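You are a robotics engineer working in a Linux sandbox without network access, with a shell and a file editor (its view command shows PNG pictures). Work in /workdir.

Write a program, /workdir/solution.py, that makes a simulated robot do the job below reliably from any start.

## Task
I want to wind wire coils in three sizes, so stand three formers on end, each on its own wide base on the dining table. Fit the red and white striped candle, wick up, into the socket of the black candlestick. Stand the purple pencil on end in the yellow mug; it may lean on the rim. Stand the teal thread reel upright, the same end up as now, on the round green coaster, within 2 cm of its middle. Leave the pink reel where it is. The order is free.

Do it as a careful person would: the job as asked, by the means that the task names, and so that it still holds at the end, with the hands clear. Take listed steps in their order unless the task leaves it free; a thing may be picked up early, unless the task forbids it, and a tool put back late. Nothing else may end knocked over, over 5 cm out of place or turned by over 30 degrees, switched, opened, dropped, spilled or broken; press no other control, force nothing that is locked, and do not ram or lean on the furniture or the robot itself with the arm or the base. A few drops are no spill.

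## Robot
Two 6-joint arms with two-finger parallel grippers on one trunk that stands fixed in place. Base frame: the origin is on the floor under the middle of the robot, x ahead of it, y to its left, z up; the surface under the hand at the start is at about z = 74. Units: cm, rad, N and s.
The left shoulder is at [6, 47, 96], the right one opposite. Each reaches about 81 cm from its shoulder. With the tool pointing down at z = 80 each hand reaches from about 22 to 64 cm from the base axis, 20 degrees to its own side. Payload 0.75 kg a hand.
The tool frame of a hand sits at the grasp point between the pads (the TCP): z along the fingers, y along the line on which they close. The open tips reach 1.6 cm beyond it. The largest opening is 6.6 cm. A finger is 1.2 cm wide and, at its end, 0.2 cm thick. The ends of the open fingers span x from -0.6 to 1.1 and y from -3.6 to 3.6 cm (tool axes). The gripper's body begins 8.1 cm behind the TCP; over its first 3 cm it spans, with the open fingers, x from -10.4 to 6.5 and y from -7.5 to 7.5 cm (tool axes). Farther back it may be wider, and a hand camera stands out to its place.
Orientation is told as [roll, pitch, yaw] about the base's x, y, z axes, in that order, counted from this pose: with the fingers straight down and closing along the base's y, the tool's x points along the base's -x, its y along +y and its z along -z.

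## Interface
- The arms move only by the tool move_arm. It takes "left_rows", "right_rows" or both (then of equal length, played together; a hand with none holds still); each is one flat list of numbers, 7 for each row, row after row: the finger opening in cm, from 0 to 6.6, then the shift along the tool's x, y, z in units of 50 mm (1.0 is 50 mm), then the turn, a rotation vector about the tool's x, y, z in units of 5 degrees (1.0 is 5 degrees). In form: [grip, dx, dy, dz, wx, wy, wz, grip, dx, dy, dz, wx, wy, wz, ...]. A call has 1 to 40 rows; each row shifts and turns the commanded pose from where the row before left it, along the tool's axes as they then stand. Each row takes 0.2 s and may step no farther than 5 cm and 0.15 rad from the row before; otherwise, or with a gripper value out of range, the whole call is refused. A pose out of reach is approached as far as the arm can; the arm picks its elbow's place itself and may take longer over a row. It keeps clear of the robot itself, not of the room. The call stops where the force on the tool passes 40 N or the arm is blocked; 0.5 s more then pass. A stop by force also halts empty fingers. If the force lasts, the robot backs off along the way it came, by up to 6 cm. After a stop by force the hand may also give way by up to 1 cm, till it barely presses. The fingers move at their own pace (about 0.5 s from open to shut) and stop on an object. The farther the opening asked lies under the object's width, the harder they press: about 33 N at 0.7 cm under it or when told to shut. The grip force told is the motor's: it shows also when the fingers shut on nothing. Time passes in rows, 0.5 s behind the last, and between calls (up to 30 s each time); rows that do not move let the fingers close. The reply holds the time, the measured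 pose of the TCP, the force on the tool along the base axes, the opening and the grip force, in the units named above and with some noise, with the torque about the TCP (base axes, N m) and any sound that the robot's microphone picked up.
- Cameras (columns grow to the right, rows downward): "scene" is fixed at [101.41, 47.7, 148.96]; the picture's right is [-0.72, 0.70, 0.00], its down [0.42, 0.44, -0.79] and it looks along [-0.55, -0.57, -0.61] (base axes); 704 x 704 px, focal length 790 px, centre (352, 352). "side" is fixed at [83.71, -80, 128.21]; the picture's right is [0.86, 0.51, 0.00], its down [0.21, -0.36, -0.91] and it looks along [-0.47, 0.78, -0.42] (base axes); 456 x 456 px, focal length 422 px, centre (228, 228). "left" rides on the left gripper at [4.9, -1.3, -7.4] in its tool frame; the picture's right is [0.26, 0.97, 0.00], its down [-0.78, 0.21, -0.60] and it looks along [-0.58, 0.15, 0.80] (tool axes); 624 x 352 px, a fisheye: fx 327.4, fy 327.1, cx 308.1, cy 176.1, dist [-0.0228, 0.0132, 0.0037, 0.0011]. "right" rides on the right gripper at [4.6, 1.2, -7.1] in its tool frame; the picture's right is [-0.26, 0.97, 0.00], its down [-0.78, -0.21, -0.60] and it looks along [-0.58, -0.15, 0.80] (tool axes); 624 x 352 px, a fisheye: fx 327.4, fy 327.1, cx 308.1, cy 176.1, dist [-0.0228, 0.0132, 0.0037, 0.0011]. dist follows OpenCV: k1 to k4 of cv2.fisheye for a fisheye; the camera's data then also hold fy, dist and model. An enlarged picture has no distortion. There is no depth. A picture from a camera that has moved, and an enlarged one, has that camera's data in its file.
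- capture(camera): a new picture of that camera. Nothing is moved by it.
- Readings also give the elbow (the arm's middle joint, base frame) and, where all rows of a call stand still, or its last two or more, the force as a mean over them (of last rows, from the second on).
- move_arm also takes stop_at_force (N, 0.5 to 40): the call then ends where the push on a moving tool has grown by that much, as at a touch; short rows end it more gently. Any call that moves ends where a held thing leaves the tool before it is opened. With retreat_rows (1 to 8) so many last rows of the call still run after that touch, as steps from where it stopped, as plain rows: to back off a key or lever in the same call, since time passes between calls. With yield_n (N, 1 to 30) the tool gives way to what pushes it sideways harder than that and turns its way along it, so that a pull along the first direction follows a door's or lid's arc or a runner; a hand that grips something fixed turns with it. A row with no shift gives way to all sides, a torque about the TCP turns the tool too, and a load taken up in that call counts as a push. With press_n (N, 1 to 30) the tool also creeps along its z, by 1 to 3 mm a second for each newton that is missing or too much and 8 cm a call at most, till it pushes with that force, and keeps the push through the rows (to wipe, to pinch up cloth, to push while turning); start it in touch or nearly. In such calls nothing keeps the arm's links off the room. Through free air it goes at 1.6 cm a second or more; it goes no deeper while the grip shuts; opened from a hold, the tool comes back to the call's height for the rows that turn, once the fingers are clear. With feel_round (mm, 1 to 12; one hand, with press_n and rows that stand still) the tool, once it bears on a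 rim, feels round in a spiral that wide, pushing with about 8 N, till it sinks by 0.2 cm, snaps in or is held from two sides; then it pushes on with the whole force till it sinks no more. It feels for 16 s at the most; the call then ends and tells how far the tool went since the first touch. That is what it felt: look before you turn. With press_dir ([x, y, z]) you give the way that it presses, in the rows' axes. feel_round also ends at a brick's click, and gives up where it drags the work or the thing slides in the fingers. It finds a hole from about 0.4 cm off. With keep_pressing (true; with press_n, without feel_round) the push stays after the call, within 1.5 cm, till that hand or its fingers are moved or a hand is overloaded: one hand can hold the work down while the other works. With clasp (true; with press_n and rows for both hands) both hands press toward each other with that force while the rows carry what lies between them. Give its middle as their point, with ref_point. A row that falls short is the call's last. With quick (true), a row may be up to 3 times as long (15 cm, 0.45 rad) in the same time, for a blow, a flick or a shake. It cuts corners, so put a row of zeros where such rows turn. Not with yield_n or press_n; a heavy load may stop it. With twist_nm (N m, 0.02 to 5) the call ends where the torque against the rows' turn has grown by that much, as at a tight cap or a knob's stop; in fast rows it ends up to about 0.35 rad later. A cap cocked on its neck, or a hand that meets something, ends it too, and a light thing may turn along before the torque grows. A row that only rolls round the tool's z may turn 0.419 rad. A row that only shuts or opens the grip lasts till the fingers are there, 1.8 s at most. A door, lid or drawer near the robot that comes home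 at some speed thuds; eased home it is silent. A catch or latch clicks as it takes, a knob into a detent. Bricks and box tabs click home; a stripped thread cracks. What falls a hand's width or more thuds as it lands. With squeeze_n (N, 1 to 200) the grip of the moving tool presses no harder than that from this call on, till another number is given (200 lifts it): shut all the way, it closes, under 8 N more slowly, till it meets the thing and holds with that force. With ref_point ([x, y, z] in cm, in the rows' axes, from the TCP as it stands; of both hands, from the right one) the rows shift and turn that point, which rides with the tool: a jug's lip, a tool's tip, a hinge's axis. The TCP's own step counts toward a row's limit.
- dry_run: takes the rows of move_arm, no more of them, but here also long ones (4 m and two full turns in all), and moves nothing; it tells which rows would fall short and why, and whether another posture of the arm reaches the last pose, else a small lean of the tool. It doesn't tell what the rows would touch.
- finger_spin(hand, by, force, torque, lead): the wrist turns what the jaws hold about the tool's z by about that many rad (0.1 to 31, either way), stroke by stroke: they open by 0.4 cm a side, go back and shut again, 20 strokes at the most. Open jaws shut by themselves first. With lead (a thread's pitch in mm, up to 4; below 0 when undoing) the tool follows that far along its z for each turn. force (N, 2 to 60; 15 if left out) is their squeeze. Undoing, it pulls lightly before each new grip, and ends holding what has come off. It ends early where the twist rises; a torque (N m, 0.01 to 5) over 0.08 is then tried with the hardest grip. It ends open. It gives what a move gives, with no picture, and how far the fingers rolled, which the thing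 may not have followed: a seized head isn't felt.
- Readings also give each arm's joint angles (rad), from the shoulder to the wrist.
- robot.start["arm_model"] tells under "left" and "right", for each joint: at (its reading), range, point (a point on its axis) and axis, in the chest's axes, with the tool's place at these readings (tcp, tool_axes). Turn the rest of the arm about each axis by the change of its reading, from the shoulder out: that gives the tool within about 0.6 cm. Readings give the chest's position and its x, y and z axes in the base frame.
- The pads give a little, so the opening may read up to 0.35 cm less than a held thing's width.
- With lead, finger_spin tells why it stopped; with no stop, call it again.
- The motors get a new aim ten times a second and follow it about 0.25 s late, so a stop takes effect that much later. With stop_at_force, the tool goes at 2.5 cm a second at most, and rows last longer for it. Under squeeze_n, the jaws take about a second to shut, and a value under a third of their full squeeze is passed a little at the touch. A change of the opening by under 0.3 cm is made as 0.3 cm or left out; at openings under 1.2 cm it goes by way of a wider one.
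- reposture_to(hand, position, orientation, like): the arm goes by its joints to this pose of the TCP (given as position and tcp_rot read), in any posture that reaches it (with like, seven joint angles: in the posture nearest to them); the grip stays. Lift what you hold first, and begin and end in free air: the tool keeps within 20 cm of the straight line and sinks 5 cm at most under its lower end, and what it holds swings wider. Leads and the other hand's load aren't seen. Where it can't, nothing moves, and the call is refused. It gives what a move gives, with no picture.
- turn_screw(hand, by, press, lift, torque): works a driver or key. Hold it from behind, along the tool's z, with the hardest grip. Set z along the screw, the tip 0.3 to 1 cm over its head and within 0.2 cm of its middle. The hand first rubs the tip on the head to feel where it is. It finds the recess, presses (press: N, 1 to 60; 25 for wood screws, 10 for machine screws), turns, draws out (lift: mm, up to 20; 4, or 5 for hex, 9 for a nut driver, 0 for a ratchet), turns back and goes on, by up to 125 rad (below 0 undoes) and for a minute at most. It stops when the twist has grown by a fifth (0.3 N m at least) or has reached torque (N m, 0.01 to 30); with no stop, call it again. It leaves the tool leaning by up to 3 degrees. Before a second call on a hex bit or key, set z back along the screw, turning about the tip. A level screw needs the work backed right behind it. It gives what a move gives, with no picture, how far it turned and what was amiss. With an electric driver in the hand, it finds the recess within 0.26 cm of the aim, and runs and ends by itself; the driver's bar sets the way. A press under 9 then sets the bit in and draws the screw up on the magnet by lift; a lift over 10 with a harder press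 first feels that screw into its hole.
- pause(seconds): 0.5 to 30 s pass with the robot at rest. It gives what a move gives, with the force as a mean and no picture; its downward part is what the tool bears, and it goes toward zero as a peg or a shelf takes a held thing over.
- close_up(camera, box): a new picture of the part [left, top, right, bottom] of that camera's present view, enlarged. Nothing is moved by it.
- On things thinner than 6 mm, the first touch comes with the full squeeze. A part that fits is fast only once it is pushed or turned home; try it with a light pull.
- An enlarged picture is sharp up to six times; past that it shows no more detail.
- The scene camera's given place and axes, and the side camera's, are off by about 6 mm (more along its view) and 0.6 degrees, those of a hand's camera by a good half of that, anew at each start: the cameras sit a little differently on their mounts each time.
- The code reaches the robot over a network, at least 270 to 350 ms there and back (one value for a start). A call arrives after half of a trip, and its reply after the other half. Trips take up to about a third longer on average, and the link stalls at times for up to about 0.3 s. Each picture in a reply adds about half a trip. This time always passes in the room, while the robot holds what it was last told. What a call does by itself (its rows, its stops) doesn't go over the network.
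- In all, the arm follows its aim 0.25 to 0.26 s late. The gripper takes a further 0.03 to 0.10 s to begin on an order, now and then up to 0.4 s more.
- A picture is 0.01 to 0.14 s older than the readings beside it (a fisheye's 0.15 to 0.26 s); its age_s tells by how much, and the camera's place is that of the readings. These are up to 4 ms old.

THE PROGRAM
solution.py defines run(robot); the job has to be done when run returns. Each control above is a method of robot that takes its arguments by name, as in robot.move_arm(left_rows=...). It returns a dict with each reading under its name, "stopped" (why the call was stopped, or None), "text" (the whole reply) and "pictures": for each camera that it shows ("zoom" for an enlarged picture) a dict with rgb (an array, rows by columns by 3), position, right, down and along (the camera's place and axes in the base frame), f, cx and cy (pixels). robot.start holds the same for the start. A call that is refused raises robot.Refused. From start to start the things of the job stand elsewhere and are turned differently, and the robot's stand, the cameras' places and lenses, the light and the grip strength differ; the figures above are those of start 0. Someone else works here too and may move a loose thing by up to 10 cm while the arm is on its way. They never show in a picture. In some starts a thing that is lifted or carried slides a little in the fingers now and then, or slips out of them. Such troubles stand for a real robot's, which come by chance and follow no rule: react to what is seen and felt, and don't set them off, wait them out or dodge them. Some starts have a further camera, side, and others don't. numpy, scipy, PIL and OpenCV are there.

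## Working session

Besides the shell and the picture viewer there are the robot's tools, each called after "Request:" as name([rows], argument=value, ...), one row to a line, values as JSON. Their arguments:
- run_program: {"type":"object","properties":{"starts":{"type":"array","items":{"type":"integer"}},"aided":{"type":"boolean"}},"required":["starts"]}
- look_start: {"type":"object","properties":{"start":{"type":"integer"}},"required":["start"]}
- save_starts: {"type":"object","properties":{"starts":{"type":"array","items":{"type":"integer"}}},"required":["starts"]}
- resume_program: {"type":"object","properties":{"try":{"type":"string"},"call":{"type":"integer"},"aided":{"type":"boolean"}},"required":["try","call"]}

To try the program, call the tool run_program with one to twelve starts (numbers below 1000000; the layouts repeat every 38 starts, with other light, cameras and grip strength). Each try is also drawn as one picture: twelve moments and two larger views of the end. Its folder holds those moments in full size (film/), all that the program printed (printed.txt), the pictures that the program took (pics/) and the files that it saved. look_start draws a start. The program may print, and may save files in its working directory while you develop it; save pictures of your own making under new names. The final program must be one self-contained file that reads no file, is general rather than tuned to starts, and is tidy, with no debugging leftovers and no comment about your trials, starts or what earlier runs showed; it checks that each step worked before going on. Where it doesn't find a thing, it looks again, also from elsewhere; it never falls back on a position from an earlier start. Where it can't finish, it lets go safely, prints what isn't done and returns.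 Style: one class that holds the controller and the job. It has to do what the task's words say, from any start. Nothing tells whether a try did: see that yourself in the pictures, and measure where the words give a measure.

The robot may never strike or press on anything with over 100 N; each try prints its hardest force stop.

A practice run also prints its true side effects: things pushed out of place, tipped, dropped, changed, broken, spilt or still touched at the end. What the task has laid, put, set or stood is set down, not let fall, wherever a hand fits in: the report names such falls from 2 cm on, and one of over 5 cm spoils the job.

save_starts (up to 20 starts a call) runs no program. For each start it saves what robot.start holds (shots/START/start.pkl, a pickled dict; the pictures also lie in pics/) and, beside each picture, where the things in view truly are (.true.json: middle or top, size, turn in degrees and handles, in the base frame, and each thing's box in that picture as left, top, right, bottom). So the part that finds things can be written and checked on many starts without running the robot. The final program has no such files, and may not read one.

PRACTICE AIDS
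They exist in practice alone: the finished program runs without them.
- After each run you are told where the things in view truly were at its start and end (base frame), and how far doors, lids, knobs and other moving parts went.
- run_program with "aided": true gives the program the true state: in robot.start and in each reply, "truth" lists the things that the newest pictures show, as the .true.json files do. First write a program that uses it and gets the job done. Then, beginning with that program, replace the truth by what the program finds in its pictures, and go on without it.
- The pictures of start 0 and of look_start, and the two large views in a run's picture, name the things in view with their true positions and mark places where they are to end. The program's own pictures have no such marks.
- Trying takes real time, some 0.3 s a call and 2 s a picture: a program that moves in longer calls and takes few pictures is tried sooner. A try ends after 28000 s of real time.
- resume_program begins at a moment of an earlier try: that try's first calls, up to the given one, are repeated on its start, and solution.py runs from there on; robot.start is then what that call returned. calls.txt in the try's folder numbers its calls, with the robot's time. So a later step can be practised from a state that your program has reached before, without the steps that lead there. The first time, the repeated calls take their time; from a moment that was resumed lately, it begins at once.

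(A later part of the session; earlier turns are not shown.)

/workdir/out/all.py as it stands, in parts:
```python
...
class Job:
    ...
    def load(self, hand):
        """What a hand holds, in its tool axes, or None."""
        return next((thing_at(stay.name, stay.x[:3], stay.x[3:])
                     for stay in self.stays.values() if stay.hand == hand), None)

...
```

```bash
cd /workdir; grep -v -E " err (scene|side)| mid \[|level|mounts" runs/006_start0/printed.txt | cut -c1-200 | head -190
```

```text
[  0     0s] STEP teal reel
[  0     0s]  BACK_OUT
[  0     0s]   SURVEY
[  2     0s]    saw scene 
[  2     0s]    saw side 
[  2     0s]    search candlestick
[  2     0s]     stay candlestick [56.98  7.94 85.05] [-0.  0.  1.] 1.5 None
[  2     0s]     saw scene cak:0.92/1.0/m0.8
[  2     0s]     saw side cak:1.00/1.0/m1.0
[  2     0s]    search mug
[  2     0s]     stay mug [ 68.03 -32.05  82.89] [-0.   -0.01  1.  ] 1.5 None
[  2     0s]     saw scene mug:0.66/1.0/m0.8
[  2     0s]     saw side mug:0.68/1.0/m0.6
[  2     0s]    search coaster
[  2     0s]     stay coaster [62.44 -9.86 74.05] [-0.01 -0.01  1.  ] 1.5 None
[  2     0s]     saw scene cor:1.00/1.0/m1.4
[  2     0s]     saw side cor:1.00/1.0/m0.9
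[  2     0s]    search candle
[  2     0s]     stay candle [45.76  8.77 74.82] [ 0.06  1.   -0.01] 1.5 None
[  2     0s]     saw scene cae:0.84/1.0/m0.6
[  2     0s]     saw side cae:0.57/1.0/m0.3
[  2     0s]    search pencil
[  2     0s]     stay pencil [ 30.93 -15.74  74.13] [-0.99  0.17 -0.01] 1.5 None
[  2     0s]     saw scene pel:1.00/1.0/m1.7
[  2     0s]     saw side pel:0.95/1.0/m0.8
[  2     0s]    search teal reel
[  2     0s]     stay teal reel [28.68  3.04 76.  ] [ 0. -0.  1.] 1.5 None
[  2     0s]     saw scene tel:0.84/1.0/m1.1
[  2     0s]     saw side tel:0.86/1.0/m1.2
[  2     0s]    search pink reel
[  2     0s]     stay pink reel [33.61  7.69 75.98] [-0. -0.  1.] 1.5 None
[  2     0s]     saw scene pil:0.85/1.0/m0.8
[  2     0s]     saw side pil:0.83/1.0/m1.3
[  2     0s]   CALIBRATE left
[  3    10s]    travel left [-0.72  0.14  2.02 -1.    0.52 -0.37] err mrad [ 5.  2. -2. -2. 11.  1.] tcp [31.01 14.11 95.49]
[  4    10s]    saw left cak:0.88/1.0/m1.1 cor:1.00/1.0/m1.1 cae:0.91/1.0/m0.7 tel:0.67/0.6/m1.0 pil:0.70/1.0/m2.6
[  5    20s]    travel left [-0.93  0.68  1.01  0.5   1.14  1.87] err mrad [-1. -1.  4.  0.  3. -1.] tcp [ 45.21   6.26 100.1 ]
[  6    20s]    saw left cak:0.99/0.5/m1.0 mug:0.68/1.0/m1.3 cor:1.00/1.0/m1.3 cae:0.68/1.0/m0.6 pel:1.00/1.0/m0.8 tel:0.63/1.0/m0.6 pil:0.64/1.0/m0.9
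[  7    25s]    travel left [-1.32  0.42  1.68  1.39  0.94  1.31] err mrad [ -2.  20.  -9.  11.   8. -11.] tcp [32.23  4.94 99.5 ]
[  8    25s]    saw left cak:1.00/0.7/m1.2 cor:1.00/1.0/m0.9 cae:0.69/1.0/m0.7
[  9    33s]    travel left [-0.37  1.04  0.61 -0.47  1.41  2.23] err mrad [  2.   3.  -8. -16.  10.   3.] tcp [56.99 17.77 91.63]
[ 10    33s]    saw left cak:0.64/0.9/m1.5 mug:0.67/1.0/m1.5 cor:1.00/1.0/m1.0 cae:0.79/1.0/m0.7 pel:0.96/1.0/m1.0 tel:0.86/0.8/m1.4 pil:0.52/1.0/m1.3
[ 12    46s]    travel left [-0.43  0.05  2.23 -1.98  0.69 -0.92] err mrad [ 3.  2.  2. -5.  5. 15.] tcp [ 36.75  20.98 100.71]
[ 13    46s]    saw left cak:0.78/0.8/m0.8 cor:1.00/1.0/m1.1 cae:0.87/1.0/m0.9 tel:0.78/1.0/m0.5 pil:0.72/1.0/m1.3
[ 13    46s]    err left [ 0.87  0.11  0.01 -2.17 -2.2   4.51 -1.19 -0.05 -0.12  0.33 -0.01 -0.16  0.18  0.03  0.02]
[ 13    46s]    err right [0. 0. 0. 0. 0. 0. 0. 0. 0. 0. 0. 0. 0. 0. 0.]
[ 13    46s]   CALIBRATE right
[ 14    51s]    travel right [0.63 0.06 2.12 0.78 0.53 0.33] err mrad [ 0. -0. -7. -5.  7.  5.] tcp [ 31.24 -19.55  93.95]
[ 15    51s]    saw right cak:0.90/1.0/m0.3 cor:1.00/1.0/m1.2 cae:0.81/0.5/m0.5 pel:1.00/0.9/m0.7
[ 16    61s]    travel right [ 1.02  0.61  1.17 -0.78  1.24 -1.71] err mrad [1. 2. 7. 1. 1. 3.] tcp [ 42.59 -10.35  99.39]
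[ 17    61s]    saw right cak:0.88/1.0/m1.4 cor:1.00/1.0/m0.9 pel:0.99/1.0/m0.7 tel:0.83/0.7/m1.3 pil:0.78/1.0/m1.8
[ 19    76s]    travel right [ 0.23 -0.15  2.11  1.24  0.75  1.46] err mrad [-11.   4.   4.  22.   7. -20.] tcp [ 37.4  -27.22 106.06]
[ 20    76s]    saw right cak:1.00/0.6/m0.8 mug:0.77/1.0/m0.6 cor:0.84/1.0/m0.6 cae:0.71/1.0/m0.9 pel:1.00/1.0/m0.8 pil:0.78/1.0/m1.3
[ 21    82s]    travel right [ 1.2   0.26  1.61 -0.36  0.95  1.86] err mrad [  7.   3.   2. -12.  10.   7.] tcp [25.65 -8.59 98.46]
[ 22    82s]    saw right cak:0.89/1.0/m0.5 mug:0.62/1.0/m2.5 cor:0.81/1.0/m1.3 cae:0.90/0.5/m0.3 pel:1.00/1.0/m1.0
[ 23    87s]    travel right [0.63 0.81 0.7  0.33 1.49 1.9 ] err mrad [-5.  7. -1.  9. -0. -1.] tcp [ 46.25  -8.82 100.69]
[ 24    87s]    saw right cor:0.47/1.0/m4.6 cae:0.92/0.3/m0.9 pel:0.50/1.0/m0.9 tel:0.69/1.0/m0.6
[ 24    87s]    err left [ 0.83  0.1   0.01 -2.17 -2.2   4.49 -1.09  0.11 -0.09  0.33 -0.02 -0.17  0.17  0.02  0.02]
[ 24    87s]    err right [-0.81 -0.14  0.    3.48 -1.85  3.89 -0.78 -0.28 -0.09  0.37  0.1  -0.15  0.21  0.04  0.02]
[ 24    87s]  PICK teal reel
[ 24    87s]   PARK left
[ 25    96s]    travel left [ 0.   -0.25  1.6   0.    1.6   0.  ] err mrad [ 24.  -4.   8. -16.   3.  21.] tcp [ 30.61  47.04 112.58]
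[ 26   104s]   travel right [ 0.96  0.79  1.36  0.66  0.76 -1.43] err mrad [  2.  14.  -8. -12.  -2.   7.] tcp [29.58  1.34 84.24]
[ 29   104s]   saw scene cak:0.93/1.0/m0.7 mug:0.67/1.0/m0.5 cor:1.00/1.0/m1.1 cae:0.82/1.0/m0.4 pel:0.98/1.0/m1.1 tel:0.78/1.0/m0.2 pil:0.87/1.0/m0.8
[ 29   104s]   saw side cak:0.99/1.0/m0.4 mug:0.72/1.0/m0.3 cor:1.00/1.0/m0.6 cae:0.60/1.0/m0.4 pel:0.98/1.0/m0.4 tel:0.86/1.0/m0.3 pil:0.83/1.0/m0.4
[ 29   104s]   saw right cae:0.81/0.8/m1.1 tel:0.71/0.5/m0.4 pil:0.92/1.0/m1.1
[ 30   110s]   reach right [29.27  2.1  80.51] err [0.03 0.16 0.63] deg [ 0.22 -0.47  0.33] F [-7.5, -13.0, 5.1] w 5.02
[ 31   112s]   reach right [29.14  2.6  77.92] err [-0.04 -0.08  0.02] deg [ 0.59 -0.02 -0.23] F [-5.7, -11.5, 6.1] w 5.02
[ 35   119s]   reach right [29.09  2.79 76.98] err [ 0.02 -0.1  -0.07] deg [-0.04 -0.3   0.74] F [9.1, 11.8, -9.2] w 5.02
[ 36   120s]   grip right 0 -> 2.85
[ 37   122s]   reach right [29.15  2.56 78.66] err [ 0.04 -0.1  -0.1 ] deg [-0.03  0.15 -0.62] F [5.1, 8.5, -9.7] w 2.85
[ 37   122s]   BACK_OUT
[ 38   126s]    reach right [29.49  1.27 84.83] err [-0.04 -0.06  0.04] deg [-0.14 -0.07  0.16] F [5.7, 8.1, -8.8] w 2.85
[ 38   126s]  PLACE teal reel
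[ 39   130s]   travel right [ 0.57  1.2   0.64  0.06  0.75 -0.28] err mrad [  0.  -0. -19.  25.  13. -12.] tcp [62.32 -9.55 83.16]
[ 39   130s]    WATCH teal reel
[ 42   130s]     saw scene tel:0.79/1.0/m2.1 cor:1.00/0.9/m2.1
[ 42   130s]     saw side tel:0.48/1.0/m1.8 cor:1.00/1.0/m1.6
[ 42   130s]     saw right tel:0.94/1.0/m3.5
[ 42   130s]   watched: end-floor [0.01 0.3  5.74] axis [-0.002, -0.019, 1.0] load [0.229, -0.108, 0.684, -0.56, -0.001, -0.829]
[ 43   135s]   reach right [62.3  -9.85 79.6 ] err [0.06 0.02 0.29] deg [ 0.49 -0.28 -0.31] F [4.1, 1.6, 5.3] w 2.85
[ 44   137s]   reach right [62.3  -9.85 78.4 ] err [-0.06  0.04  0.02] deg [-0.12 -0.02  0.11] F [-9.2, -5.8, 4.8] w 2.85
[ 44   137s]    WATCH teal reel
[ 47   137s]     saw scene tel:0.70/1.0/m1.5 cor:0.92/0.9/m2.0
[ 47   137s]     saw side cor:0.94/0.9/m1.7
[ 47   137s]     saw right tel:0.87/1.0/m2.1 cor:0.97/0.6/m1.5
[ 47   137s]   watched: end-floor [-0.04  0.02  1.01] axis [0.002, 0.006, 1.0] load [0.179, -0.101, 0.699, -0.564, -0.0, -0.826]
[ 48   141s]   reach right [62.27 -9.9  77.44] err [-0.03 -0.07  0.09] deg [-0.16  0.15  0.14] F [-6.4, -3.6, 5.9] w 2.85
[ 48   141s]    WATCH teal reel
[ 51   141s]     saw scene tel:0.49/1.0/m11.3 cor:0.91/0.9/m2.0
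[ 51   141s]     saw side cor:0.91/0.9/m1.5
[ 51   141s]     saw right tel:0.76/1.0/m0.8 cor:0.87/0.6/m0.9
[ 51   141s]   watched: end-floor [ 0.06 -0.06  0.15] axis [-0.027, -0.012, 1.0] load [0.156, -0.122, 0.682, -0.536, 0.008, -0.843]
[ 51   141s]   RELEASE teal reel
[ 51   141s]    stay teal reel [62.52 -9.9  76.88] [-0.03 -0.01  1.  ] 1 None
[ 52   145s]    grip right 5.0 -> 5.05
[ 52   145s]    BACK_OUT
[ 53   148s]     reach right [ 59.71 -12.11  83.47] err [-0.35 -0.14 -1.6 ] deg [-0.74  0.9  -0.13] F [22.2, 14.1, -6.2] w 5.05
[ 53   148s] STEP teal reel
[ 53   148s]  BACK_OUT
[ 53   148s]   SURVEY
[ 55   148s]    saw scene cae:0.83/1.0/m0.7 cak:0.94/1.0/m0.8 cor:1.00/0.9/m0.8 mug:0.69/1.0/m0.6 pel:0.97/1.0/m0.7 pil:0.87/1.0/m0.9 tel:0.62/1.0/m0.5
[ 55   148s]    saw side cak:0.76/1.0/m0.4 cor:1.00/0.9/m0.5 mug:0.64/1.0/m0.8 pel:0.95/1.0/m0.4 pil:0.83/1.0/m0.5 tel:0.73/1.0/m0.9
[ 55   148s]   CALIBRATE left
[ 55   148s]    err left [ 0.81  0.04  0.03 -2.18 -2.2   4.44 -1.11  0.1  -0.1   0.33 -0.02 -0.16  0.18  0.03  0.02]
[ 55   148s]    err right [-0.95 -0.06 -0.08  3.46 -1.84  3.76 -0.93 -0.26 -0.06  0.4   0.08 -0.18  0.25  0.03  0.03]
[ 55   148s]   CALIBRATE right
[ 55   148s]    err left [ 0.81  0.04  0.03 -2.18 -2.2   4.44 -1.11  0.1  -0.1   0.33 -0.02 -0.16  0.18  0.03  0.02]
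[ 55   148s]    err right [-0.95 -0.06 -0.08  3.46 -1.84  3.76 -0.93 -0.26 -0.06  0.4   0.08 -0.18  0.25  0.03  0.03]
[ 55   148s] BACK_OUT
[ 55   148s] STEP pencil
[ 55   148s]  BACK_OUT
[ 55   148s]   SURVEY
[ 57   148s]    saw scene cae:0.83/1.0/m0.6 cak:0.94/1.0/m0.8 cor:1.00/0.9/m0.7 mug:0.68/1.0/m0.4 pel:0.97/1.0/m0.7 pil:0.88/1.0/m0.8 tel:0.64/1.0/m0.4
[ 57   148s]    saw side cak:0.75/1.0/m0.4 cor:1.00/0.9/m0.6 mug:0.65/1.0/m0.4 pel:0.95/1.0/m0.4 pil:0.83/1.0/m0.5 tel:0.75/1.0/m0.6
[ 57   148s]   CALIBRATE left
[ 57   148s]    err left [ 0.81  0.04  0.03 -2.18 -2.2   4.44 -1.12  0.1  -0.11  0.33 -0.02 -0.16  0.19  0.03  0.02]
[ 57   148s]    err right [-0.95 -0.06 -0.08  3.46 -1.84  3.76 -0.93 -0.26 -0.06  0.4   0.08 -0.18  0.25  0.03  0.03]
[ 57   148s]   CALIBRATE right
[ 57   148s]    err left [ 0.81  0.04  0.03 -2.18 -2.2   4.44 -1.12  0.1  -0.11  0.33 -0.02 -0.16  0.19  0.03  0.02]
[ 57   148s]    err right [-0.95 -0.06 -0.08  3.46 -1.84  3.76 -0.93 -0.26 -0.06  0.4   0.08 -0.18  0.25  0.03  0.03]
[ 57   148s]  PICK pencil
[ 57   148s]   PARK left
[ 57   148s]    travel left [ 0.   -0.25  1.6   0.    1.6   0.  ] err mrad [ 23.  -2.   5. -16.   4.  22.] tcp [ 30.62  46.98 112.6 ]
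[ 58   159s]   travel right [ 0.8   0.66  1.51 -0.06  1.01 -2.24] err mrad [  1.  -7.  -5. -11.  -1.   7.] tcp [ 36.64 -16.55  83.98]
[ 61   159s]   saw scene cak:0.92/1.0/m0.7 mug:0.66/1.0/m0.4 cor:1.00/0.9/m0.8 cae:0.83/1.0/m0.6 pel:0.97/1.0/m0.6 tel:0.64/1.0/m0.7 pil:0.87/1.0/m0.7
[ 61   159s]   saw side cak:0.99/1.0/m0.6 mug:0.64/1.0/m0.9 cor:1.00/0.9/m0.7 cae:0.61/1.0/m0.4 pel:0.95/1.0/m0.2 tel:0.73/1.0/m0.5 pil:0.86/1.0/m0.4
[ 61   159s]   saw right cae:0.74/0.4/m0.4 pel:0.98/1.0/m1.4 pil:0.58/1.0/m0.9
[ 62   165s]   reach right [ 36.33 -16.64  79.13] err [0.14 0.17 0.86] deg [ 0.57 -0.45  0.28] F [2.5, 2.0, 5.7] w 2.24
[ 63   168s]   reach right [ 36.33 -16.64  76.49] err [ 0.04 -0.23 -0.06] deg [ 0.12 -0.15 -0.11] F [1.6, 1.8, 5.6] w 2.24
[ 67   175s]   reach right [ 36.33 -16.64  75.53] err [0.03 0.08 0.16] deg [ 0.2  -0.29  0.03] F [-0.7, -2.0, 20.7] w 2.36
Trouble: the right arm was stopped: stopped in row 1 (right hand): the force on the tool passed its limit at 50 N (the readings are from after the stop); the commanded pose is now the measured one.
[ 68   176s] STEP pencil
[ 68   176s]  BACK_OUT
[ 69   179s]   reach right [ 36.33 -16.64  83.53] err [-0.04 -0.26 -0.75] deg [-0.57  0.81  0.55] F [-1.3, 0.1, -9.6] w 0.0
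[ 69   179s]   SURVEY
[ 71   179s]    saw scene cae:0.82/1.0/m0.6 cak:0.93/1.0/m0.6 cor:1.00/0.9/m0.8 mug:0.68/1.0/m0.6 pil:0.87/1.0/m0.6 tel:0.61/1.0/m0.6
[ 71   179s]    saw side cae:0.61/1.0/m0.4 cak:0.99/1.0/m0.5 cor:1.00/0.9/m0.7 mug:0.65/1.0/m0.4 pil:0.86/1.0/m0.4 tel:0.73/1.0/m0.5
[ 71   179s]    search pencil
[ 71   179s]     stay pencil [ 29.14 -20.76  74.26] [-1.    0.08 -0.03] 1.5 None
[ 71   179s]     saw scene pel:1.00/1.0/m1.9
[ 71   179s]     saw side pel:0.97/1.0/m1.7
[ 71   179s]   CALIBRATE left
[ 71   179s]    err left [ 0.8   0.04  0.03 -2.19 -2.2   4.42 -1.11  0.11 -0.12  0.34 -0.02 -0.15  0.19  0.02  0.02]
[ 71   179s]    err right [-0.94 -0.04 -0.08  3.46 -1.85  3.76 -0.95 -0.27 -0.04  0.4   0.08 -0.16  0.26  0.03  0.03]
[ 71   179s]   CALIBRATE right
[ 71   179s]    err left [ 0.8   0.04  0.03 -2.19 -2.2   4.42 -1.11  0.11 -0.12  0.34 -0.02 -0.15  0.19  0.02  0.02]
[ 71   179s]    err right [-0.94 -0.04 -0.08  3.46 -1.85  3.76 -0.95 -0.27 -0.04  0.4   0.08 -0.16  0.26  0.03  0.03]
[ 71   179s]  PICK pencil
[ 71   179s]   PARK left
[ 71   179s]    travel left [ 0.   -0.25  1.6   0.    1.6   0.  ] err mrad [ 23.  -1.   5. -16.   5.  22.] tcp [ 30.63  46.98 112.57]
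[ 72   185s]   travel right [ 0.75  0.53  1.72 -0.06  0.92 -2.36] err mrad [ 4. -9. -2. -9.  3. 12.] tcp [ 34.38 -21.32  83.94]
[ 75   185s]   saw scene cak:0.93/1.0/m0.6 mug:0.66/1.0/m0.5 cor:1.00/0.9/m0.8 cae:0.82/1.0/m0.6 pel:0.96/1.0/m0.9 tel:0.62/1.0/m0.5 pil:0.88/1.0/m0.9
[ 75   185s]   saw side cak:0.99/1.0/m0.6 mug:0.63/1.0/m0.3 cor:1.00/0.9/m0.7 cae:0.60/1.0/m0.4 pel:0.94/1.0/m0.5 tel:0.75/1.0/m0.3 pil:0.86/1.0/m0.5
[ 75   185s]   saw right pel:0.99/1.0/m0.7 pil:0.94/1.0/m1.3
[ 76   190s]   reach right [ 34.49 -21.43  79.15] err [0.17 0.2  0.49] deg [ 0.55 -0.25 -0.22] F [1.4, 1.7, 6.1] w 2.2
[ 77   193s]   reach right [ 34.49 -21.43  76.51] err [-0.12  0.13  0.08] deg [ 0.17 -0.15  0.11] F [3.1, 1.7, 6.8] w 2.2
Trouble: the right arm was stopped: stopped in row 3 (right hand): the force on the tool passed its limit at 40 N (the readings are from after the stop); the commanded pose is now the measured one.
[ 81   199s] STEP pencil
[ 81   199s]  BACK_OUT
[ 82   203s]   reach right [ 34.49 -21.43  83.55] err [-0.22 -0.13 -0.59] deg [-0.36  0.34  0.16] F [0.1, -0.4, -9.7] w 2.2
[ 82   203s]   SURVEY
[ 84   203s]    saw scene cae:0.82/1.0/m0.6 cak:0.91/1.0/m0.5 cor:1.00/0.9/m0.7 mug:0.67/1.0/m0.5 pel:0.96/1.0/m0.7 pil:0.88/1.0/m0.8 tel:0.62/1.0/m0.4
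[ 84   203s]    saw side cae:0.62/1.0/m0.4 cak:1.00/1.0/m0.4 cor:1.00/0.9/m0.6 mug:0.72/1.0/m0.6 pel:0.94/1.0/m0.6 pil:0.86/1.0/m0.5 tel:0.73/1.0/m0.5
[ 84   203s]   CALIBRATE left
[ 84   203s]    err left [ 0.79  0.04  0.03 -2.19 -2.2   4.41 -1.11  0.11 -0.12  0.34 -0.03 -0.15  0.19  0.02  0.02]
[ 84   203s]    err right [-0.96 -0.03 -0.08  3.45 -1.85  3.75 -0.96 -0.26 -0.03  0.4   0.09 -0.17  0.27  0.04  0.03]
[ 84   203s]   CALIBRATE right
[ 84   203s]    err left [ 0.79  0.04  0.03 -2.19 -2.2   4.41 -1.11  0.11 -0.12  0.34 -0.03 -0.15  0.19  0.02  0.02]
[ 84   203s]    err right [-0.96 -0.03 -0.08  3.45 -1.85  3.75 -0.96 -0.26 -0.03  0.4   0.09 -0.17  0.27  0.04  0.03]
[ 84   203s]  PICK pencil
[ 84   203s]   PARK left
[ 84   203s]    travel left [ 0.   -0.25  1.6   0.    1.6   0.  ] err mrad [ 23.  -1.   5. -16.   5.  22.] tcp [ 30.63  46.97 112.56]
[ 84   203s]   travel right [ 0.75  0.54  1.72 -0.06  0.92 -2.37] err mrad [  2.  10.   8.  -1. -10.  -0.] tcp [ 34.26 -21.56  82.95]
[ 87   203s]   saw scene cak:0.92/1.0/m0.5 mug:0.67/1.0/m0.5 cor:1.00/0.9/m0.8 cae:0.82/1.0/m0.5 pel:0.96/1.0/m0.6 tel:0.62/1.0/m0.4 pil:0.88/1.0/m0.8
[ 87   203s]   saw side cak:0.99/1.0/m0.5 mug:0.64/1.0/m0.7 cor:1.00/0.9/m0.6 cae:0.60/1.0/m0.4 pel:0.94/1.0/m0.4 tel:0.75/1.0/m0.4 pil:0.86/1.0/m0.6
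[ 87   203s]   saw right pel:0.99/1.0/m1.5 pil:0.94/0.8/m0.8
[ 88   211s]   reach right [ 34.5  -21.42  79.15] err [0.34 0.21 0.65] deg [ 0.83 -0.52 -0.73] F [2.5, 2.2, 6.6] w 2.2
[ 89   213s]   reach right [ 34.5  -21.42  76.51] err [ 0.05 -0.14  0.08] deg [-0.21 -0.15  0.47] F [2.3, 2.1, 5.7] w 2.2
[ 93   220s]   reach right [ 34.5  -21.42  75.55] err [-0.1   0.15  0.14] deg [ 0.54  0.29 -0.04] F [-17.2, -9.7, 34.7] w 2.39
Trouble: the right arm was stopped: stopped in row 1 (right hand): the force on the tool passed its limit at 66 N (the readings are from after the stop); the commanded pose is now the measured one.
[ 94   221s] STEP pencil
[ 94   221s]  BACK_OUT
[ 95   224s]   reach right [ 34.49 -21.42  83.55] err [-0.23 -0.15 -0.5 ] deg [-0.67  0.77  1.01] F [0.2, 0.9, -10.6] w 0.57
[ 95   224s]   SURVEY
[ 97   224s]    saw scene cae:0.83/1.0/m0.5 cak:0.91/1.0/m0.5 cor:1.00/0.9/m0.7 mug:0.66/1.0/m0.5 pil:0.88/1.0/m0.6 tel:0.62/1.0/m0.4
[ 97   224s]    saw side cae:0.60/1.0/m0.3 cak:0.99/1.0/m0.4 cor:1.00/0.9/m0.6 mug:0.64/1.0/m0.7 pil:0.86/1.0/m0.5 tel:0.70/1.0/m0.5
[ 97   224s]    search pencil
[ 97   224s]     stay pencil [ 21.35 -28.59  74.25] [-0.98  0.18  0.08] 1.5 None
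[ 97   224s]     saw scene pel:0.79/1.0/m3.4
```

View /workdir/runs/006_start0/film.png

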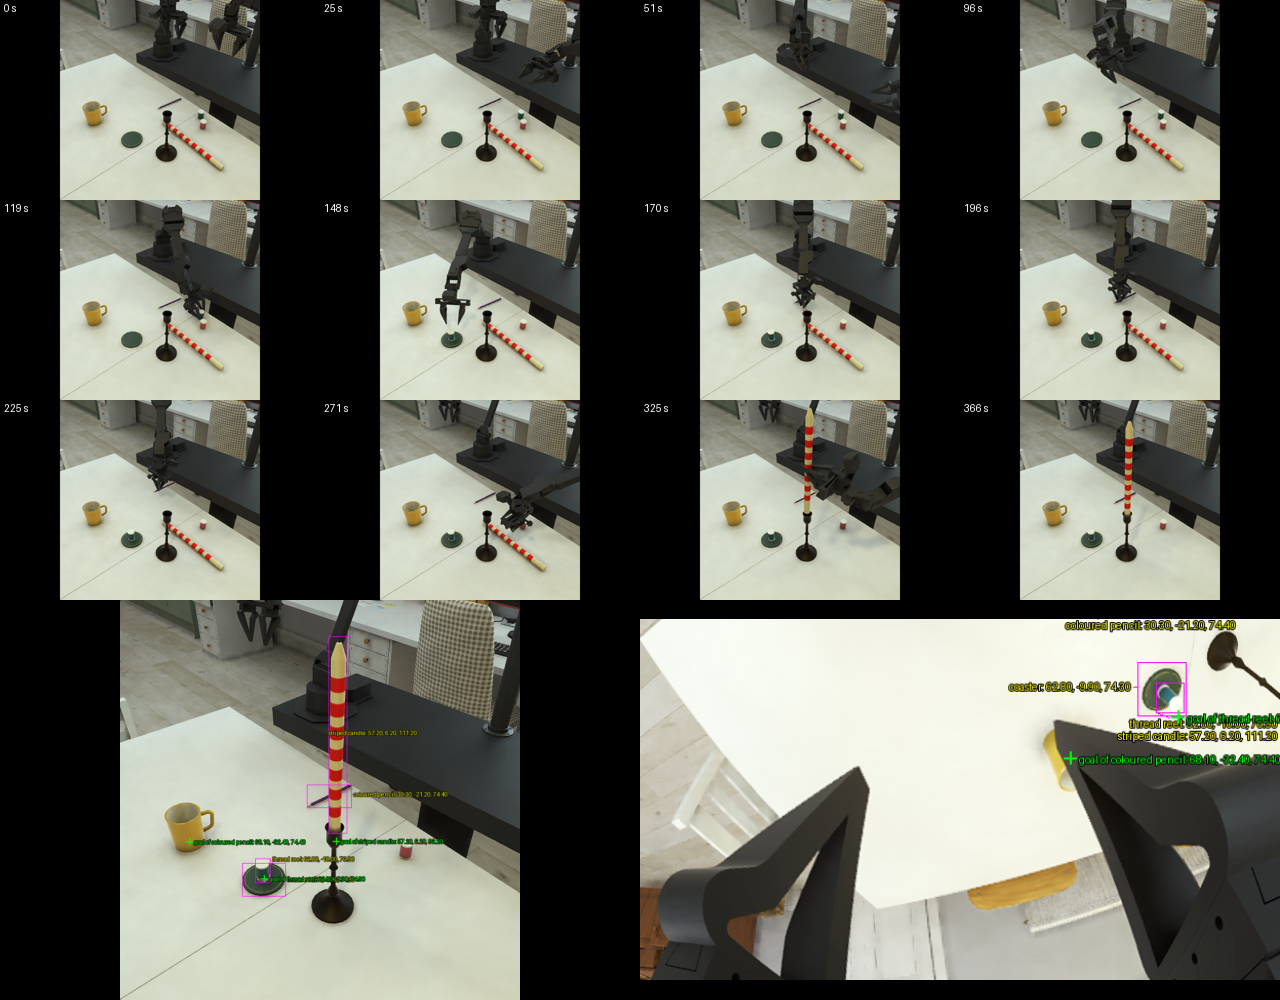

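```bash
cd /workdir; grep -v -E " err (scene|side|left|right)| mid \[|level|mounts|CALIBRATE" runs/006_start0/printed.txt | cut -c1-200 | sed -n '160,300p'; python - <<'EOF'
import pickle,numpy as np
np.set_printoptions(precision=3,suppress=True,linewidth=200)
L=pickle.load(open('/workdir/runs/006_start0/log.pkl','rb'))
for i in [*range(62,70),*range(77,83),*range(89,96)]:
    n,k,r=L[i]
    rows=np.reshape(k['right_rows'],(-1,7))
    print(i,len(rows),rows[:,1:4].sum(0)*5,r['right_position'],r['right_tcp_rot'],r['right_ft_force'],r['right_width'],r['right_gripper_force'],(r['stopped'] or '')[:20], r['time'])
print(L[68][2]['text'])
EOF
```

```text
[ 97   224s]     saw scene pel:0.79/1.0/m3.4
[ 97   224s]     saw side 
[ 97   224s]  PICK pencil
[ 97   224s]   PARK left
[ 97   224s]    travel left [ 0.   -0.25  1.6   0.    1.6   0.  ] err mrad [ 23.  -1.   5. -16.   5.  22.] tcp [ 30.64  46.97 112.55]
[ 98   236s]   travel right [0.6  0.37 2.   0.1  0.97 0.51] err mrad [ 1. -9.  2.  6. -4.  2.] tcp [ 27.49 -29.03  83.85]
[101   236s]   saw scene cak:0.90/1.0/m0.4 mug:0.67/1.0/m0.4 cor:1.00/0.9/m0.7 cae:0.82/1.0/m0.5 tel:0.62/1.0/m0.4 pil:0.87/1.0/m0.6
[101   236s]   saw side cak:0.99/1.0/m0.5 mug:0.75/1.0/m1.0 cor:1.00/0.9/m0.6 cae:0.60/1.0/m0.4 tel:0.75/1.0/m0.2 pil:0.83/1.0/m0.5
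[101   236s]   saw right 
Trouble: the pencil could not be seen.
[101   236s] BACK_OUT
[101   236s] STEP candle
[101   236s]  BACK_OUT
[101   236s]   SURVEY
[103   236s]    saw scene cae:0.83/1.0/m0.5 cak:0.91/1.0/m0.4 cor:1.00/0.9/m0.8 mug:0.68/1.0/m0.3 pil:0.87/1.0/m0.7 tel:0.64/1.0/m0.4
[103   236s]    saw side cae:0.60/1.0/m0.4 cak:1.00/1.0/m0.4 cor:1.00/0.9/m0.6 mug:0.73/1.0/m0.9 pil:0.83/1.0/m0.4 tel:0.75/1.0/m0.7
[103   236s]    search pencil
[103   236s]     stay pencil [ 29.3  -21.06  74.25] [-1.    0.06 -0.03] 1.5 None
[103   236s]     saw scene pel:1.00/1.0/m1.9
[103   236s]     saw side pel:0.97/1.0/m1.9
[103   236s]  PICK candle
[103   236s]   PARK right
[104   247s]    travel right [ 0.   -0.25  1.6   0.    1.6   0.  ] err mrad [-20.  -7.  15.  18. -11. -19.] tcp [ 30.71 -46.56 112.61]
[105   253s]   travel left [-0.68  0.94  0.99 -0.15  1.14  0.97] err mrad [  2.  15. -20.  15.  10.  -8.] tcp [46.42 10.94 83.35]
[108   253s]   saw scene cak:0.91/1.0/m0.5 mug:0.69/1.0/m0.3 cor:1.00/0.9/m0.6 cae:0.82/1.0/m0.5 pel:0.96/1.0/m1.3 tel:0.62/1.0/m0.3 pil:0.43/1.0/m0.2
[108   253s]   saw side cak:0.99/1.0/m0.6 mug:0.69/1.0/m0.6 cor:1.00/0.9/m0.6 cae:0.62/1.0/m0.4 pel:0.94/1.0/m0.3 tel:0.73/1.0/m0.5 pil:0.81/1.0/m0.5
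[108   253s]   saw left cak:0.63/0.7/m0.7 cor:0.48/0.9/m0.8 cae:0.86/0.6/m0.9 pel:0.61/1.0/m0.2 pil:0.92/1.0/m1.0
[109   259s]   reach left [46.   10.46 79.25] err [-0.01 -0.13  0.19] deg [-0.46 -0.37 -0.03] F [0.8, 0.3, 4.9] w 3.69
[110   261s]   reach left [45.99 10.28 76.61] err [-0.04  0.1  -0.11] deg [0.05 0.11 0.25] F [-6.1, 5.7, 5.4] w 3.69
[111   263s]   reach left [45.98 10.21 75.66] err [0.05 0.01 0.08] deg [ 0.18  0.21 -0.16] F [-11.5, 9.3, 4.9] w 3.69
[112   265s]   grip left 0 -> 1.98
[113   267s]   reach left [45.99 10.29 77.35] err [-0.38  0.36 -1.34] deg [ 1.08  0.67 -0.13] F [14.7, -10.8, -10.1] w 1.98
[113   267s]   BACK_OUT
[114   270s]     stay candle [45.75  9.54 82.59] [-0.07 -1.    0.  ] 3 None
Trouble: the candle has slipped out of the fingers.
[114   270s] STEP candle
[114   270s]  BACK_OUT
[114   270s]   SURVEY
[116   270s]    saw scene cae:0.85/1.0/m0.8 cak:0.93/1.0/m0.5 cor:1.00/0.9/m0.7 mug:0.68/1.0/m0.4 pel:0.96/1.0/m1.0 pil:0.47/1.0/m0.6 tel:0.62/1.0/m0.3
[116   270s]    saw side cae:0.58/1.0/m1.0 cak:0.99/1.0/m0.4 cor:1.00/0.9/m0.6 mug:0.66/1.0/m0.3 pel:0.94/1.0/m0.2 pil:0.83/1.0/m0.5 tel:0.73/1.0/m0.6
[116   270s]  PICK candle
[116   270s]   PARK right
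[116   270s]    travel right [ 0.   -0.25  1.6   0.    1.6   0.  ] err mrad [-19.  -7.  15.  18. -11. -19.] tcp [ 30.71 -46.56 112.63]
[117   274s]   travel left [-0.68  0.92  1.03 -0.15  1.12  0.98] err mrad [ 1. 21. -8. -1.  1.  4.] tcp [45.79 11.44 82.78]
[120   274s]   saw scene cak:0.93/1.0/m0.5 mug:0.66/1.0/m0.2 cor:1.00/0.9/m0.6 cae:0.84/1.0/m0.8 pel:0.96/1.0/m0.8 tel:0.62/1.0/m0.4 pil:0.38/1.0/m6.7
[120   274s]   saw side cak:0.99/1.0/m0.5 mug:0.71/1.0/m0.5 cor:1.00/0.9/m0.5 cae:0.61/1.0/m0.4 pel:0.95/1.0/m0.4 tel:0.75/1.0/m0.5 pil:0.86/1.0/m0.5
[120   274s]   saw left cak:0.54/0.6/m0.9 cor:0.46/0.9/m1.4 cae:0.86/0.6/m0.7 pel:0.67/1.0/m0.4 pil:0.76/1.0/m1.2
[121   280s]   reach left [45.77 11.11 79.3 ] err [ 0.17 -0.21  1.15] deg [-0.64 -1.04 -0.06] F [2.7, -2.8, 5.8] w 3.69
[122   282s]   reach left [45.76 10.94 76.66] err [-0.13  0.1  -0.09] deg [-0.05  0.21  0.3 ] F [-11.0, 9.8, 5.3] w 3.69
[123   284s]   reach left [45.76 10.87 75.71] err [-0.03 -0.   -0.05] deg [ 0.14 -0.04 -0.27] F [-12.4, 10.9, 7.2] w 3.69
[124   286s]   grip left 0 -> 2.01
[125   288s]   reach left [45.76 10.95 77.4 ] err [-0.16  0.37 -1.21] deg [ 0.63  0.99 -0.08] F [15.0, -12.2, -9.3] w 2.01
[125   288s]   BACK_OUT
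[126   291s]    reach left [45.79 11.41 83.69] err [-0.07  0.03 -0.06] deg [0.46 0.29 0.45] F [-1.0, 0.4, -9.7] w 2.01
[126   291s]  PLACE candle
[127   298s]   travel left [-0.42  0.84  0.78 -1.79  1.05  1.68] err mrad [  7. -26.  22. -22.  14.  17.] tcp [ 56.19   7.59 119.66]
[127   298s]    WATCH candle
[130   298s]     saw scene cae:0.80/1.0/m1.6 cak:0.89/1.0/m0.5
[130   298s]     saw side cae:0.92/0.9/m1.6 cak:0.98/1.0/m0.7
[130   298s]     saw left cae:0.72/0.7/m2.1
[130   298s]   watched: end-floor [-0.27  0.04  9.17] axis [-0.015, 0.029, 0.999] load [-0.945, 0.031, 0.979, -0.982, 0.009, 0.187]
[131   303s]   reach left [ 56.71   7.03 115.8 ] err [ 0.02 -0.06  0.14] deg [ 0.07 -0.07 -0.08] F [-4.5, 1.9, 2.8] w 1.98
[134   308s]   reach left [ 56.71   7.03 114.6 ] err [-0.02 -0.    0.  ] deg [-0.16 -0.06 -0.12] F [-7.8, 3.1, -5.2] w 1.98
[134   308s]    WATCH candle
[137   308s]     saw scene cae:0.80/1.0/m2.2 cak:0.88/1.0/m0.4
[137   308s]     saw side cae:0.91/1.0/m2.1 cak:0.99/1.0/m0.8
[137   308s]     saw left cae:0.74/0.7/m1.3
[137   308s]   watched: end-floor [-0.01 -0.1   4.  ] axis [-0.002, 0.003, 1.0] load [-0.911, 0.008, 1.031, -0.982, 0.008, 0.187]
[138   313s]   reach left [ 56.72   7.09 110.68] err [-0.19  0.27  2.37] deg [-1.86 -1.14 -0.1 ] F [1.7, -0.8, 12.0] w 1.98
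[138   313s]    WATCH candle
[141   313s]     saw scene cae:0.80/1.0/m1.6 cak:0.87/1.0/m0.4
[141   313s]     saw side cae:0.88/1.0/m1.7 cak:0.98/1.0/m1.0
[141   313s]     saw left cae:0.71/0.7/m0.5
[141   313s]   watched: end-floor [ 0.09 -0.07  2.44] axis [-0.015, 0.021, 1.0] load [-0.895, 0.03, 1.023, -0.98, 0.01, 0.199]
[142   318s]   reach left [ 56.53   7.36 116.61] err [ 0.44 -0.28 -3.09] deg [2.16 1.66 0.22] F [-2.4, 1.6, -7.7] w 1.98
[143   320s]   reach left [ 56.7    7.06 115.83] err [-0.04 -0.17 -0.22] deg [0.29 0.16 0.08] F [0.8, 1.0, -9.8] w 1.98
[147   327s]   reach left [ 56.7    7.06 114.63] err [ 0.15 -0.1  -0.78] deg [0.55 0.62 0.2 ] F [13.9, -5.6, -3.9] w 1.98
[147   327s]    WATCH candle
[150   327s]     saw scene cae:0.80/1.0/m1.5 cak:0.87/1.0/m1.3
[150   327s]     saw side cae:0.90/1.0/m1.7 cak:0.98/1.0/m1.0
[150   327s]     saw left cae:0.75/0.7/m0.8
[150   327s]   watched: end-floor [ 0.   -0.22  3.25] axis [0.008, 0.006, 1.0] load [-0.934, 0.023, 1.022, -0.983, 0.01, 0.184]
[151   331s]   reach left [ 56.85   6.96 116.6 ] err [-0.06 -0.14 -0.39] deg [ 0.16  0.46 -0.17] F [5.3, -1.6, -8.7] w 1.98
[152   333s]   reach left [ 56.71   7.07 115.81] err [0.14 0.1  0.4 ] deg [-0.46 -0.52  0.2 ] F [25.3, -12.6, 0.4] w 1.98
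[156   340s]   reach left [ 56.71   7.07 114.61] err [ 0.09  0.08 -0.22] deg [ 0.01 -0.06 -0.01] F [17.4, -8.6, 1.3] w 1.98
[156   340s]    WATCH candle
[159   340s]     saw scene cae:0.79/1.0/m1.9 cak:0.87/1.0/m1.2
[159   340s]     saw side cae:0.91/1.0/m1.6 cak:0.99/1.0/m0.9
[159   340s]     saw left cae:0.75/0.7/m0.7
[159   340s]   watched: end-floor [0.11 0.1  3.76] axis [-0.001, -0.001, 1.0] load [-0.909, 0.017, 1.025, -0.983, 0.008, 0.185]
[160   345s]   reach left [ 56.71   7.08 110.68] err [-0.16  0.09  1.1 ] deg [-0.27 -0.58  0.16] F [2.5, -1.0, 5.5] w 1.98
[160   345s]    WATCH candle
[163   345s]     saw scene cae:0.80/1.0/m1.6 cak:0.87/1.0/m0.3
[163   345s]     saw side cae:0.93/1.0/m1.2 cak:0.98/1.0/m1.1
[163   345s]     saw left cae:0.75/0.7/m0.4
[163   345s]   watched: end-floor [ 0.02 -0.01  1.11] axis [-0.01, 0.005, 1.0] load [-0.864, 0.006, 1.026, -0.983, 0.008, 0.184]
[164   349s]   reach left [ 56.72   7.09 110.73] err [ 0.01 -0.06 -0.04] deg [-0.23 -0.02  0.06] F [-9.4, 4.7, 4.5] w 1.98
[164   349s]    WATCH candle
[167   349s]     saw scene cae:0.80/1.0/m1.7 cak:0.87/1.0/m0.5
[167   349s]     saw side cae:0.90/1.0/m1.4 cak:0.98/1.0/m1.1
[167   349s]     saw left cae:0.75/0.7/m0.6
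[167   349s]   watched: end-floor [ 0.01 -0.03  0.05] axis [0.0, 0.001, 1.0] load [-0.904, 0.011, 1.004, -0.982, 0.007, 0.188]
[167   349s]   RELEASE candle
[167   349s]    stay candle [ 56.87   6.23 111.76] [0. 0. 1.] 1 None
[168   353s]    grip left 5.653999702612746 -> 5.7
[168   353s]    BACK_OUT
[169   356s]     reach left [ 55.72  12.72 110.08] err [ 0.22  0.09 -0.89] deg [0.1  0.74 0.05] F [21.1, -7.4, -3.3] w 5.7
[169   356s] STEP candle
[169   356s]  BACK_OUT
[169   356s]   SURVEY
[171   356s]    saw scene cae:0.88/1.0/m1.1 cak:0.87/1.0/m0.3 cor:1.00/0.9/m0.9 mug:0.67/1.0/m0.3 pel:0.91/0.7/m0.5 pil:0.88/1.0/m0.8 tel:0.64/1.0/m0.3
[171   356s]    saw side cae:0.87/1.0/m1.2 cak:0.95/1.0/m0.5 cor:1.00/0.9/m0.6 mug:0.68/1.0/m0.4 pel:0.94/1.0/m0.2 pil:0.83/1.0/m0.7 tel:0.73/1.0/m0.2
[171   356s] BACK_OUT
[171   356s] PARK left
[172   364s]  travel left [ 0.   -0.25  1.6   0.    1.6   0.  ] err mrad [ 23. -29.   4. -24.   4.  21.] tcp [ 30.2   46.86 113.3 ]
[172   364s] PARK right
[172   364s]  travel right [ 0.   -0.25  1.6   0.    1.6   0.  ] err mrad [-19.  -7.  16.  18. -11. -19.] tcp [ 30.73 -46.56 112.61]
[172   364s]  SURVEY
[174   364s]   saw scene cae:0.89/1.0/m0.9 cak:0.87/1.0/m0.3 cor:1.00/0.9/m0.8 mug:0.67/1.0/m0.4 pel:0.92/0.7/m0.6 pil:0.88/1.0/m0.5 tel:0.62/1.0/m0.2
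[174   364s]   saw side cae:0.86/1.0/m0.7 cak:0.95/1.0/m0.5 cor:1.00/0.9/m0.6 mug:0.71/1.0/m0.5 pel:0.94/1.0/m0.2 pil:0.83/1.0/m0.6 tel:0.75/1.0/m0.4
Not in place: pencil.
calls 174 robot time 364.3 real 629 cpu 52Traceback (most recent call last):
  File "<stdin>", line 3, in <module>
FileNotFoundError: [Errno 2] No such file or directory: '/workdir/runs/006_start0/log.pkl'
```

```bash
cd /workdir; ls runs/006_start0/film; grep -E "level|pencil +mid" runs/006_start0/printed.txt | cut -c1-120 | head -14; sed -n '58,70p' runs/006_start0/calls.txt | cut -c1-150; python - <<'EOF'
import cv2,glob,numpy as np
d='/workdir/runs/006_start0/'
F=sorted(glob.glob(d+'film/*'))
ims=[cv2.imread(d+'pics/059_scene.png'),cv2.imread(F[6]),cv2.imread(d+'pics/070_scene.png')]
print([i.shape for i in ims])
ims=[cv2.resize(cv2.resize(i,(704,704))[250:450,250:480],None,fx=2.5,fy=2.5) for i in ims]
cv2.imwrite('/workdir/out/a.png',np.hstack(ims))
a=[cv2.resize(cv2.imread(d+f'pics/{n}.png'),(700,700)) for n in ('139_zoom','140_zoom')]
b=cv2.imread(d+'pics/141_left.png'); b=np.vstack([b,np.zeros((348,624,3),'u1')])
cv2.imwrite('/workdir/out/b.png',np.hstack(a+[b]))
EOF
```

```text
00_0s.png
01_25s.png
02_51s.png
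03_96s.png
04_119s.png
05_148s.png
06_170s.png
07_196s.png
08_225s.png
09_271s.png
10_325s.png
11_366s.png
[  2     0s]    pencil       mid [ 31.57 -15.88  74.05] axis [0.983, -0.182, 0.0] hand None facing 0.7
[  2     0s]    level 73.72
[ 55   148s]    pencil       mid [ 31.76 -15.79  74.23] axis [0.983, -0.184, 0.0] hand None facing 6.2
[ 55   148s]    level 73.91
[ 57   148s]    pencil       mid [ 31.76 -15.79  74.22] axis [0.983, -0.184, 0.0] hand None facing 7.0
[ 57   148s]    level 73.91
[ 71   179s]    pencil       mid [ 29.68 -20.89  74.24] axis [0.994, -0.109, 0.0] hand None facing 0.7
[ 71   179s]    level 73.89
[ 84   203s]    pencil       mid [ 29.87 -20.92  74.22] axis [0.994, -0.11, 0.001] hand None facing 2.4
[ 84   203s]    level 73.89
[ 97   224s]    pencil       mid [ 22.02 -28.65  74.25] axis [0.995, -0.099, -0.0] hand None facing 0.5
[ 97   224s]    level 73.89
[103   236s]    pencil       mid [ 29.84 -21.17  74.23] axis [0.995, -0.095, 0.0] hand None facing 0.8
[103   236s]    level 73.89
58 159.3 s move_arm
59 159.7 s capture
60 160.2 s capture
61 160.8 s capture
62 165.2 s move_arm
63 167.7 s move_arm
64 169.5 s move_arm
65 171.2 s move_arm
66 172.9 s move_arm
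67 174.6 s move_arm
68 175.7 s move_arm
69 178.9 s move_arm
70 179.3 s capture[ WARN:0@0.009] global loadsave.cpp:275 findDecoder imread_('/workdir/runs/006_start0/pics/059_scene.png'): can't open/read file: check file path/integrity
[ WARN:0@0.014] global loadsave.cpp:275 findDecoder imread_('/workdir/runs/006_start0/pics/070_scene.png'): can't open/read file: check file path/integrity
Traceback (most recent call last):
  File "<stdin>", line 5, in <module>
AttributeError: 'NoneType' object has no attribute 'shape'
```

View /workdir/out/a.png

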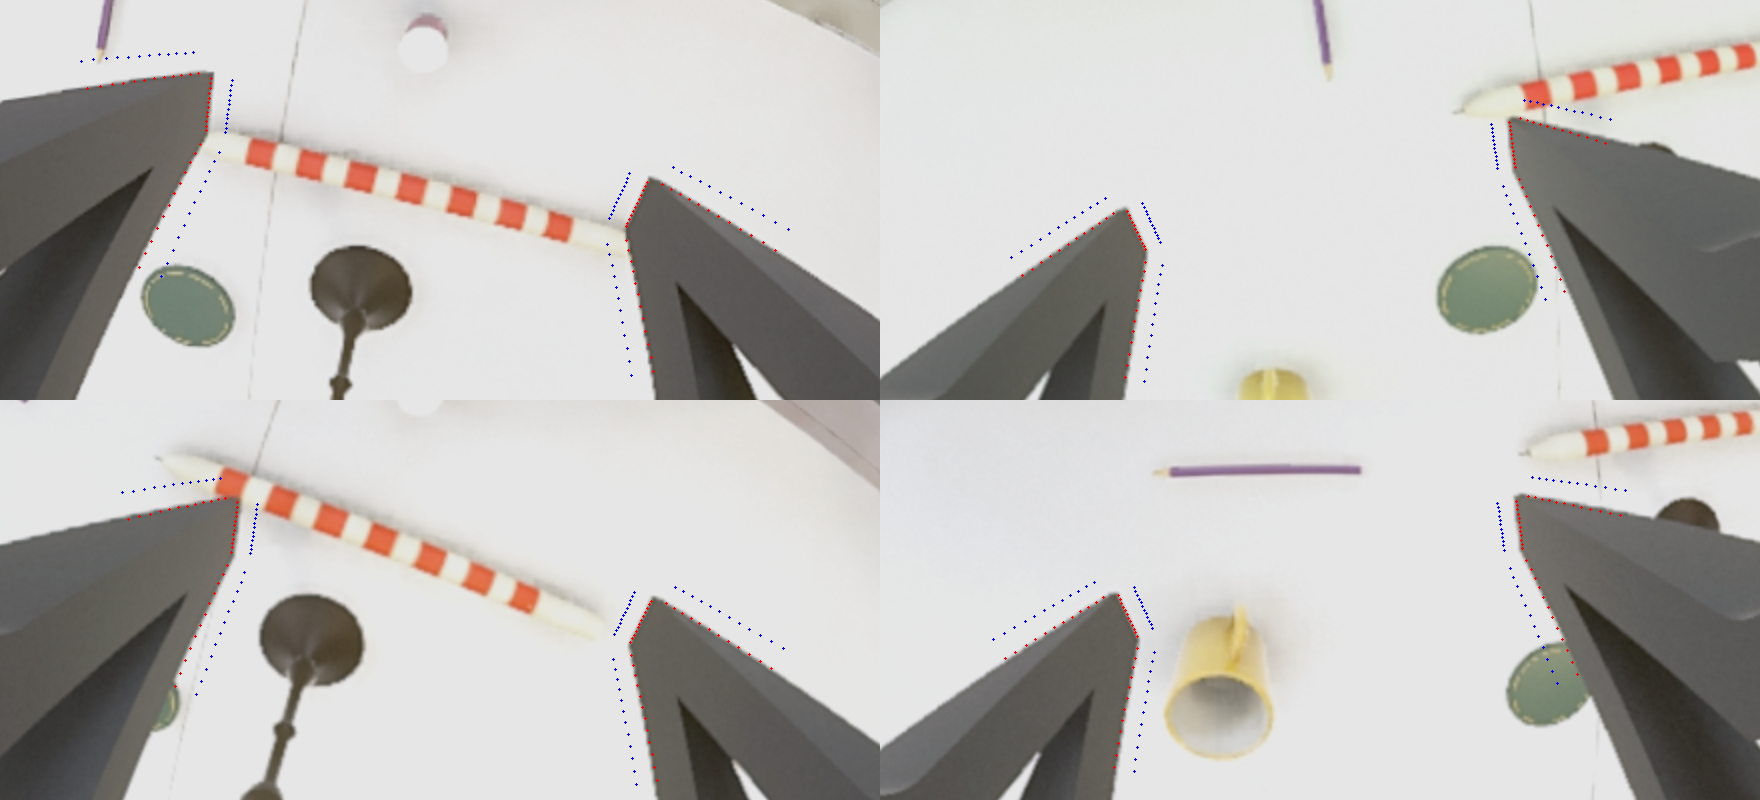

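View /workdir/out/b.png

```text
The path /workdir/out/b.png does not exist. Please provide a valid path.
```

```bash
cd /workdir; ls runs/006_start0/pics/*.png | xargs -n1 basename | tr '\n' ' '; ls runs/006_start0
```

```text
000_left.png 000_right.png 000_scene.png 000_side.png 001_scene.png 002_side.png 005_left.png 008_left.png 010_left.png 014_left.png 019_left.png 022_right.png 025_right.png 030_right.png 033_right.png 035_right.png 041_scene.png 042_side.png 043_right.png 057_zoom.png 058_zoom.png 059_right.png 063_zoom.png 064_zoom.png 065_right.png 067_zoom.png 068_zoom.png 069_right.png 073_scene.png 074_side.png 075_scene.png 076_side.png 079_scene.png 080_side.png 081_right.png 092_scene.png 093_side.png 095_scene.png 096_side.png 097_right.png 106_scene.png 107_side.png 108_scene.png 109_side.png 110_right.png 120_scene.png 121_side.png 123_scene.png 124_side.png 125_right.png 126_scene.png 127_side.png 131_scene.png 132_side.png 133_left.png 141_scene.png 142_side.png 144_scene.png 145_side.png 146_left.png 155_zoom.png 156_zoom.png 157_left.png 163_zoom.png 164_zoom.png 165_left.png 167_zoom.png 168_zoom.png 169_left.png 177_zoom.png 178_zoom.png 179_left.png 186_zoom.png 187_zoom.png 188_left.png 191_zoom.png 192_zoom.png 193_left.png 195_zoom.png 196_zoom.png 197_left.png 200_scene.png 201_side.png 203_scene.png 204_side.png calls.txt
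film
film.png
pics
printed.txt
solution.py
```

```bash
cd /workdir; python - <<'EOF'
import cv2,glob,numpy as np
d='/workdir/runs/006_start0/'
F=sorted(glob.glob(d+'film/*'))
ims=[cv2.imread(d+'pics/079_scene.png'),cv2.imread(F[6]),cv2.imread(d+'pics/092_scene.png')]
print([i.shape for i in ims])
ims=[cv2.resize(cv2.resize(i,(704,704))[250:450,250:480],None,fx=2.5,fy=2.5) for i in ims]
cv2.imwrite('/workdir/out/a.png',np.hstack(ims))
a=[cv2.resize(cv2.imread(d+f'pics/{n}.png'),(700,700)) for n in ('167_zoom','168_zoom')]
b=cv2.imread(d+'pics/169_left.png'); b=np.vstack([b,np.zeros((348,624,3),'u1')])
cv2.imwrite('/workdir/out/b.png',np.hstack(a+[b]))
EOF
wc -l runs/006_start0/calls.txt
```

```text
[(704, 704, 3), (400, 640, 3), (704, 704, 3)]
174 runs/006_start0/calls.txt
```

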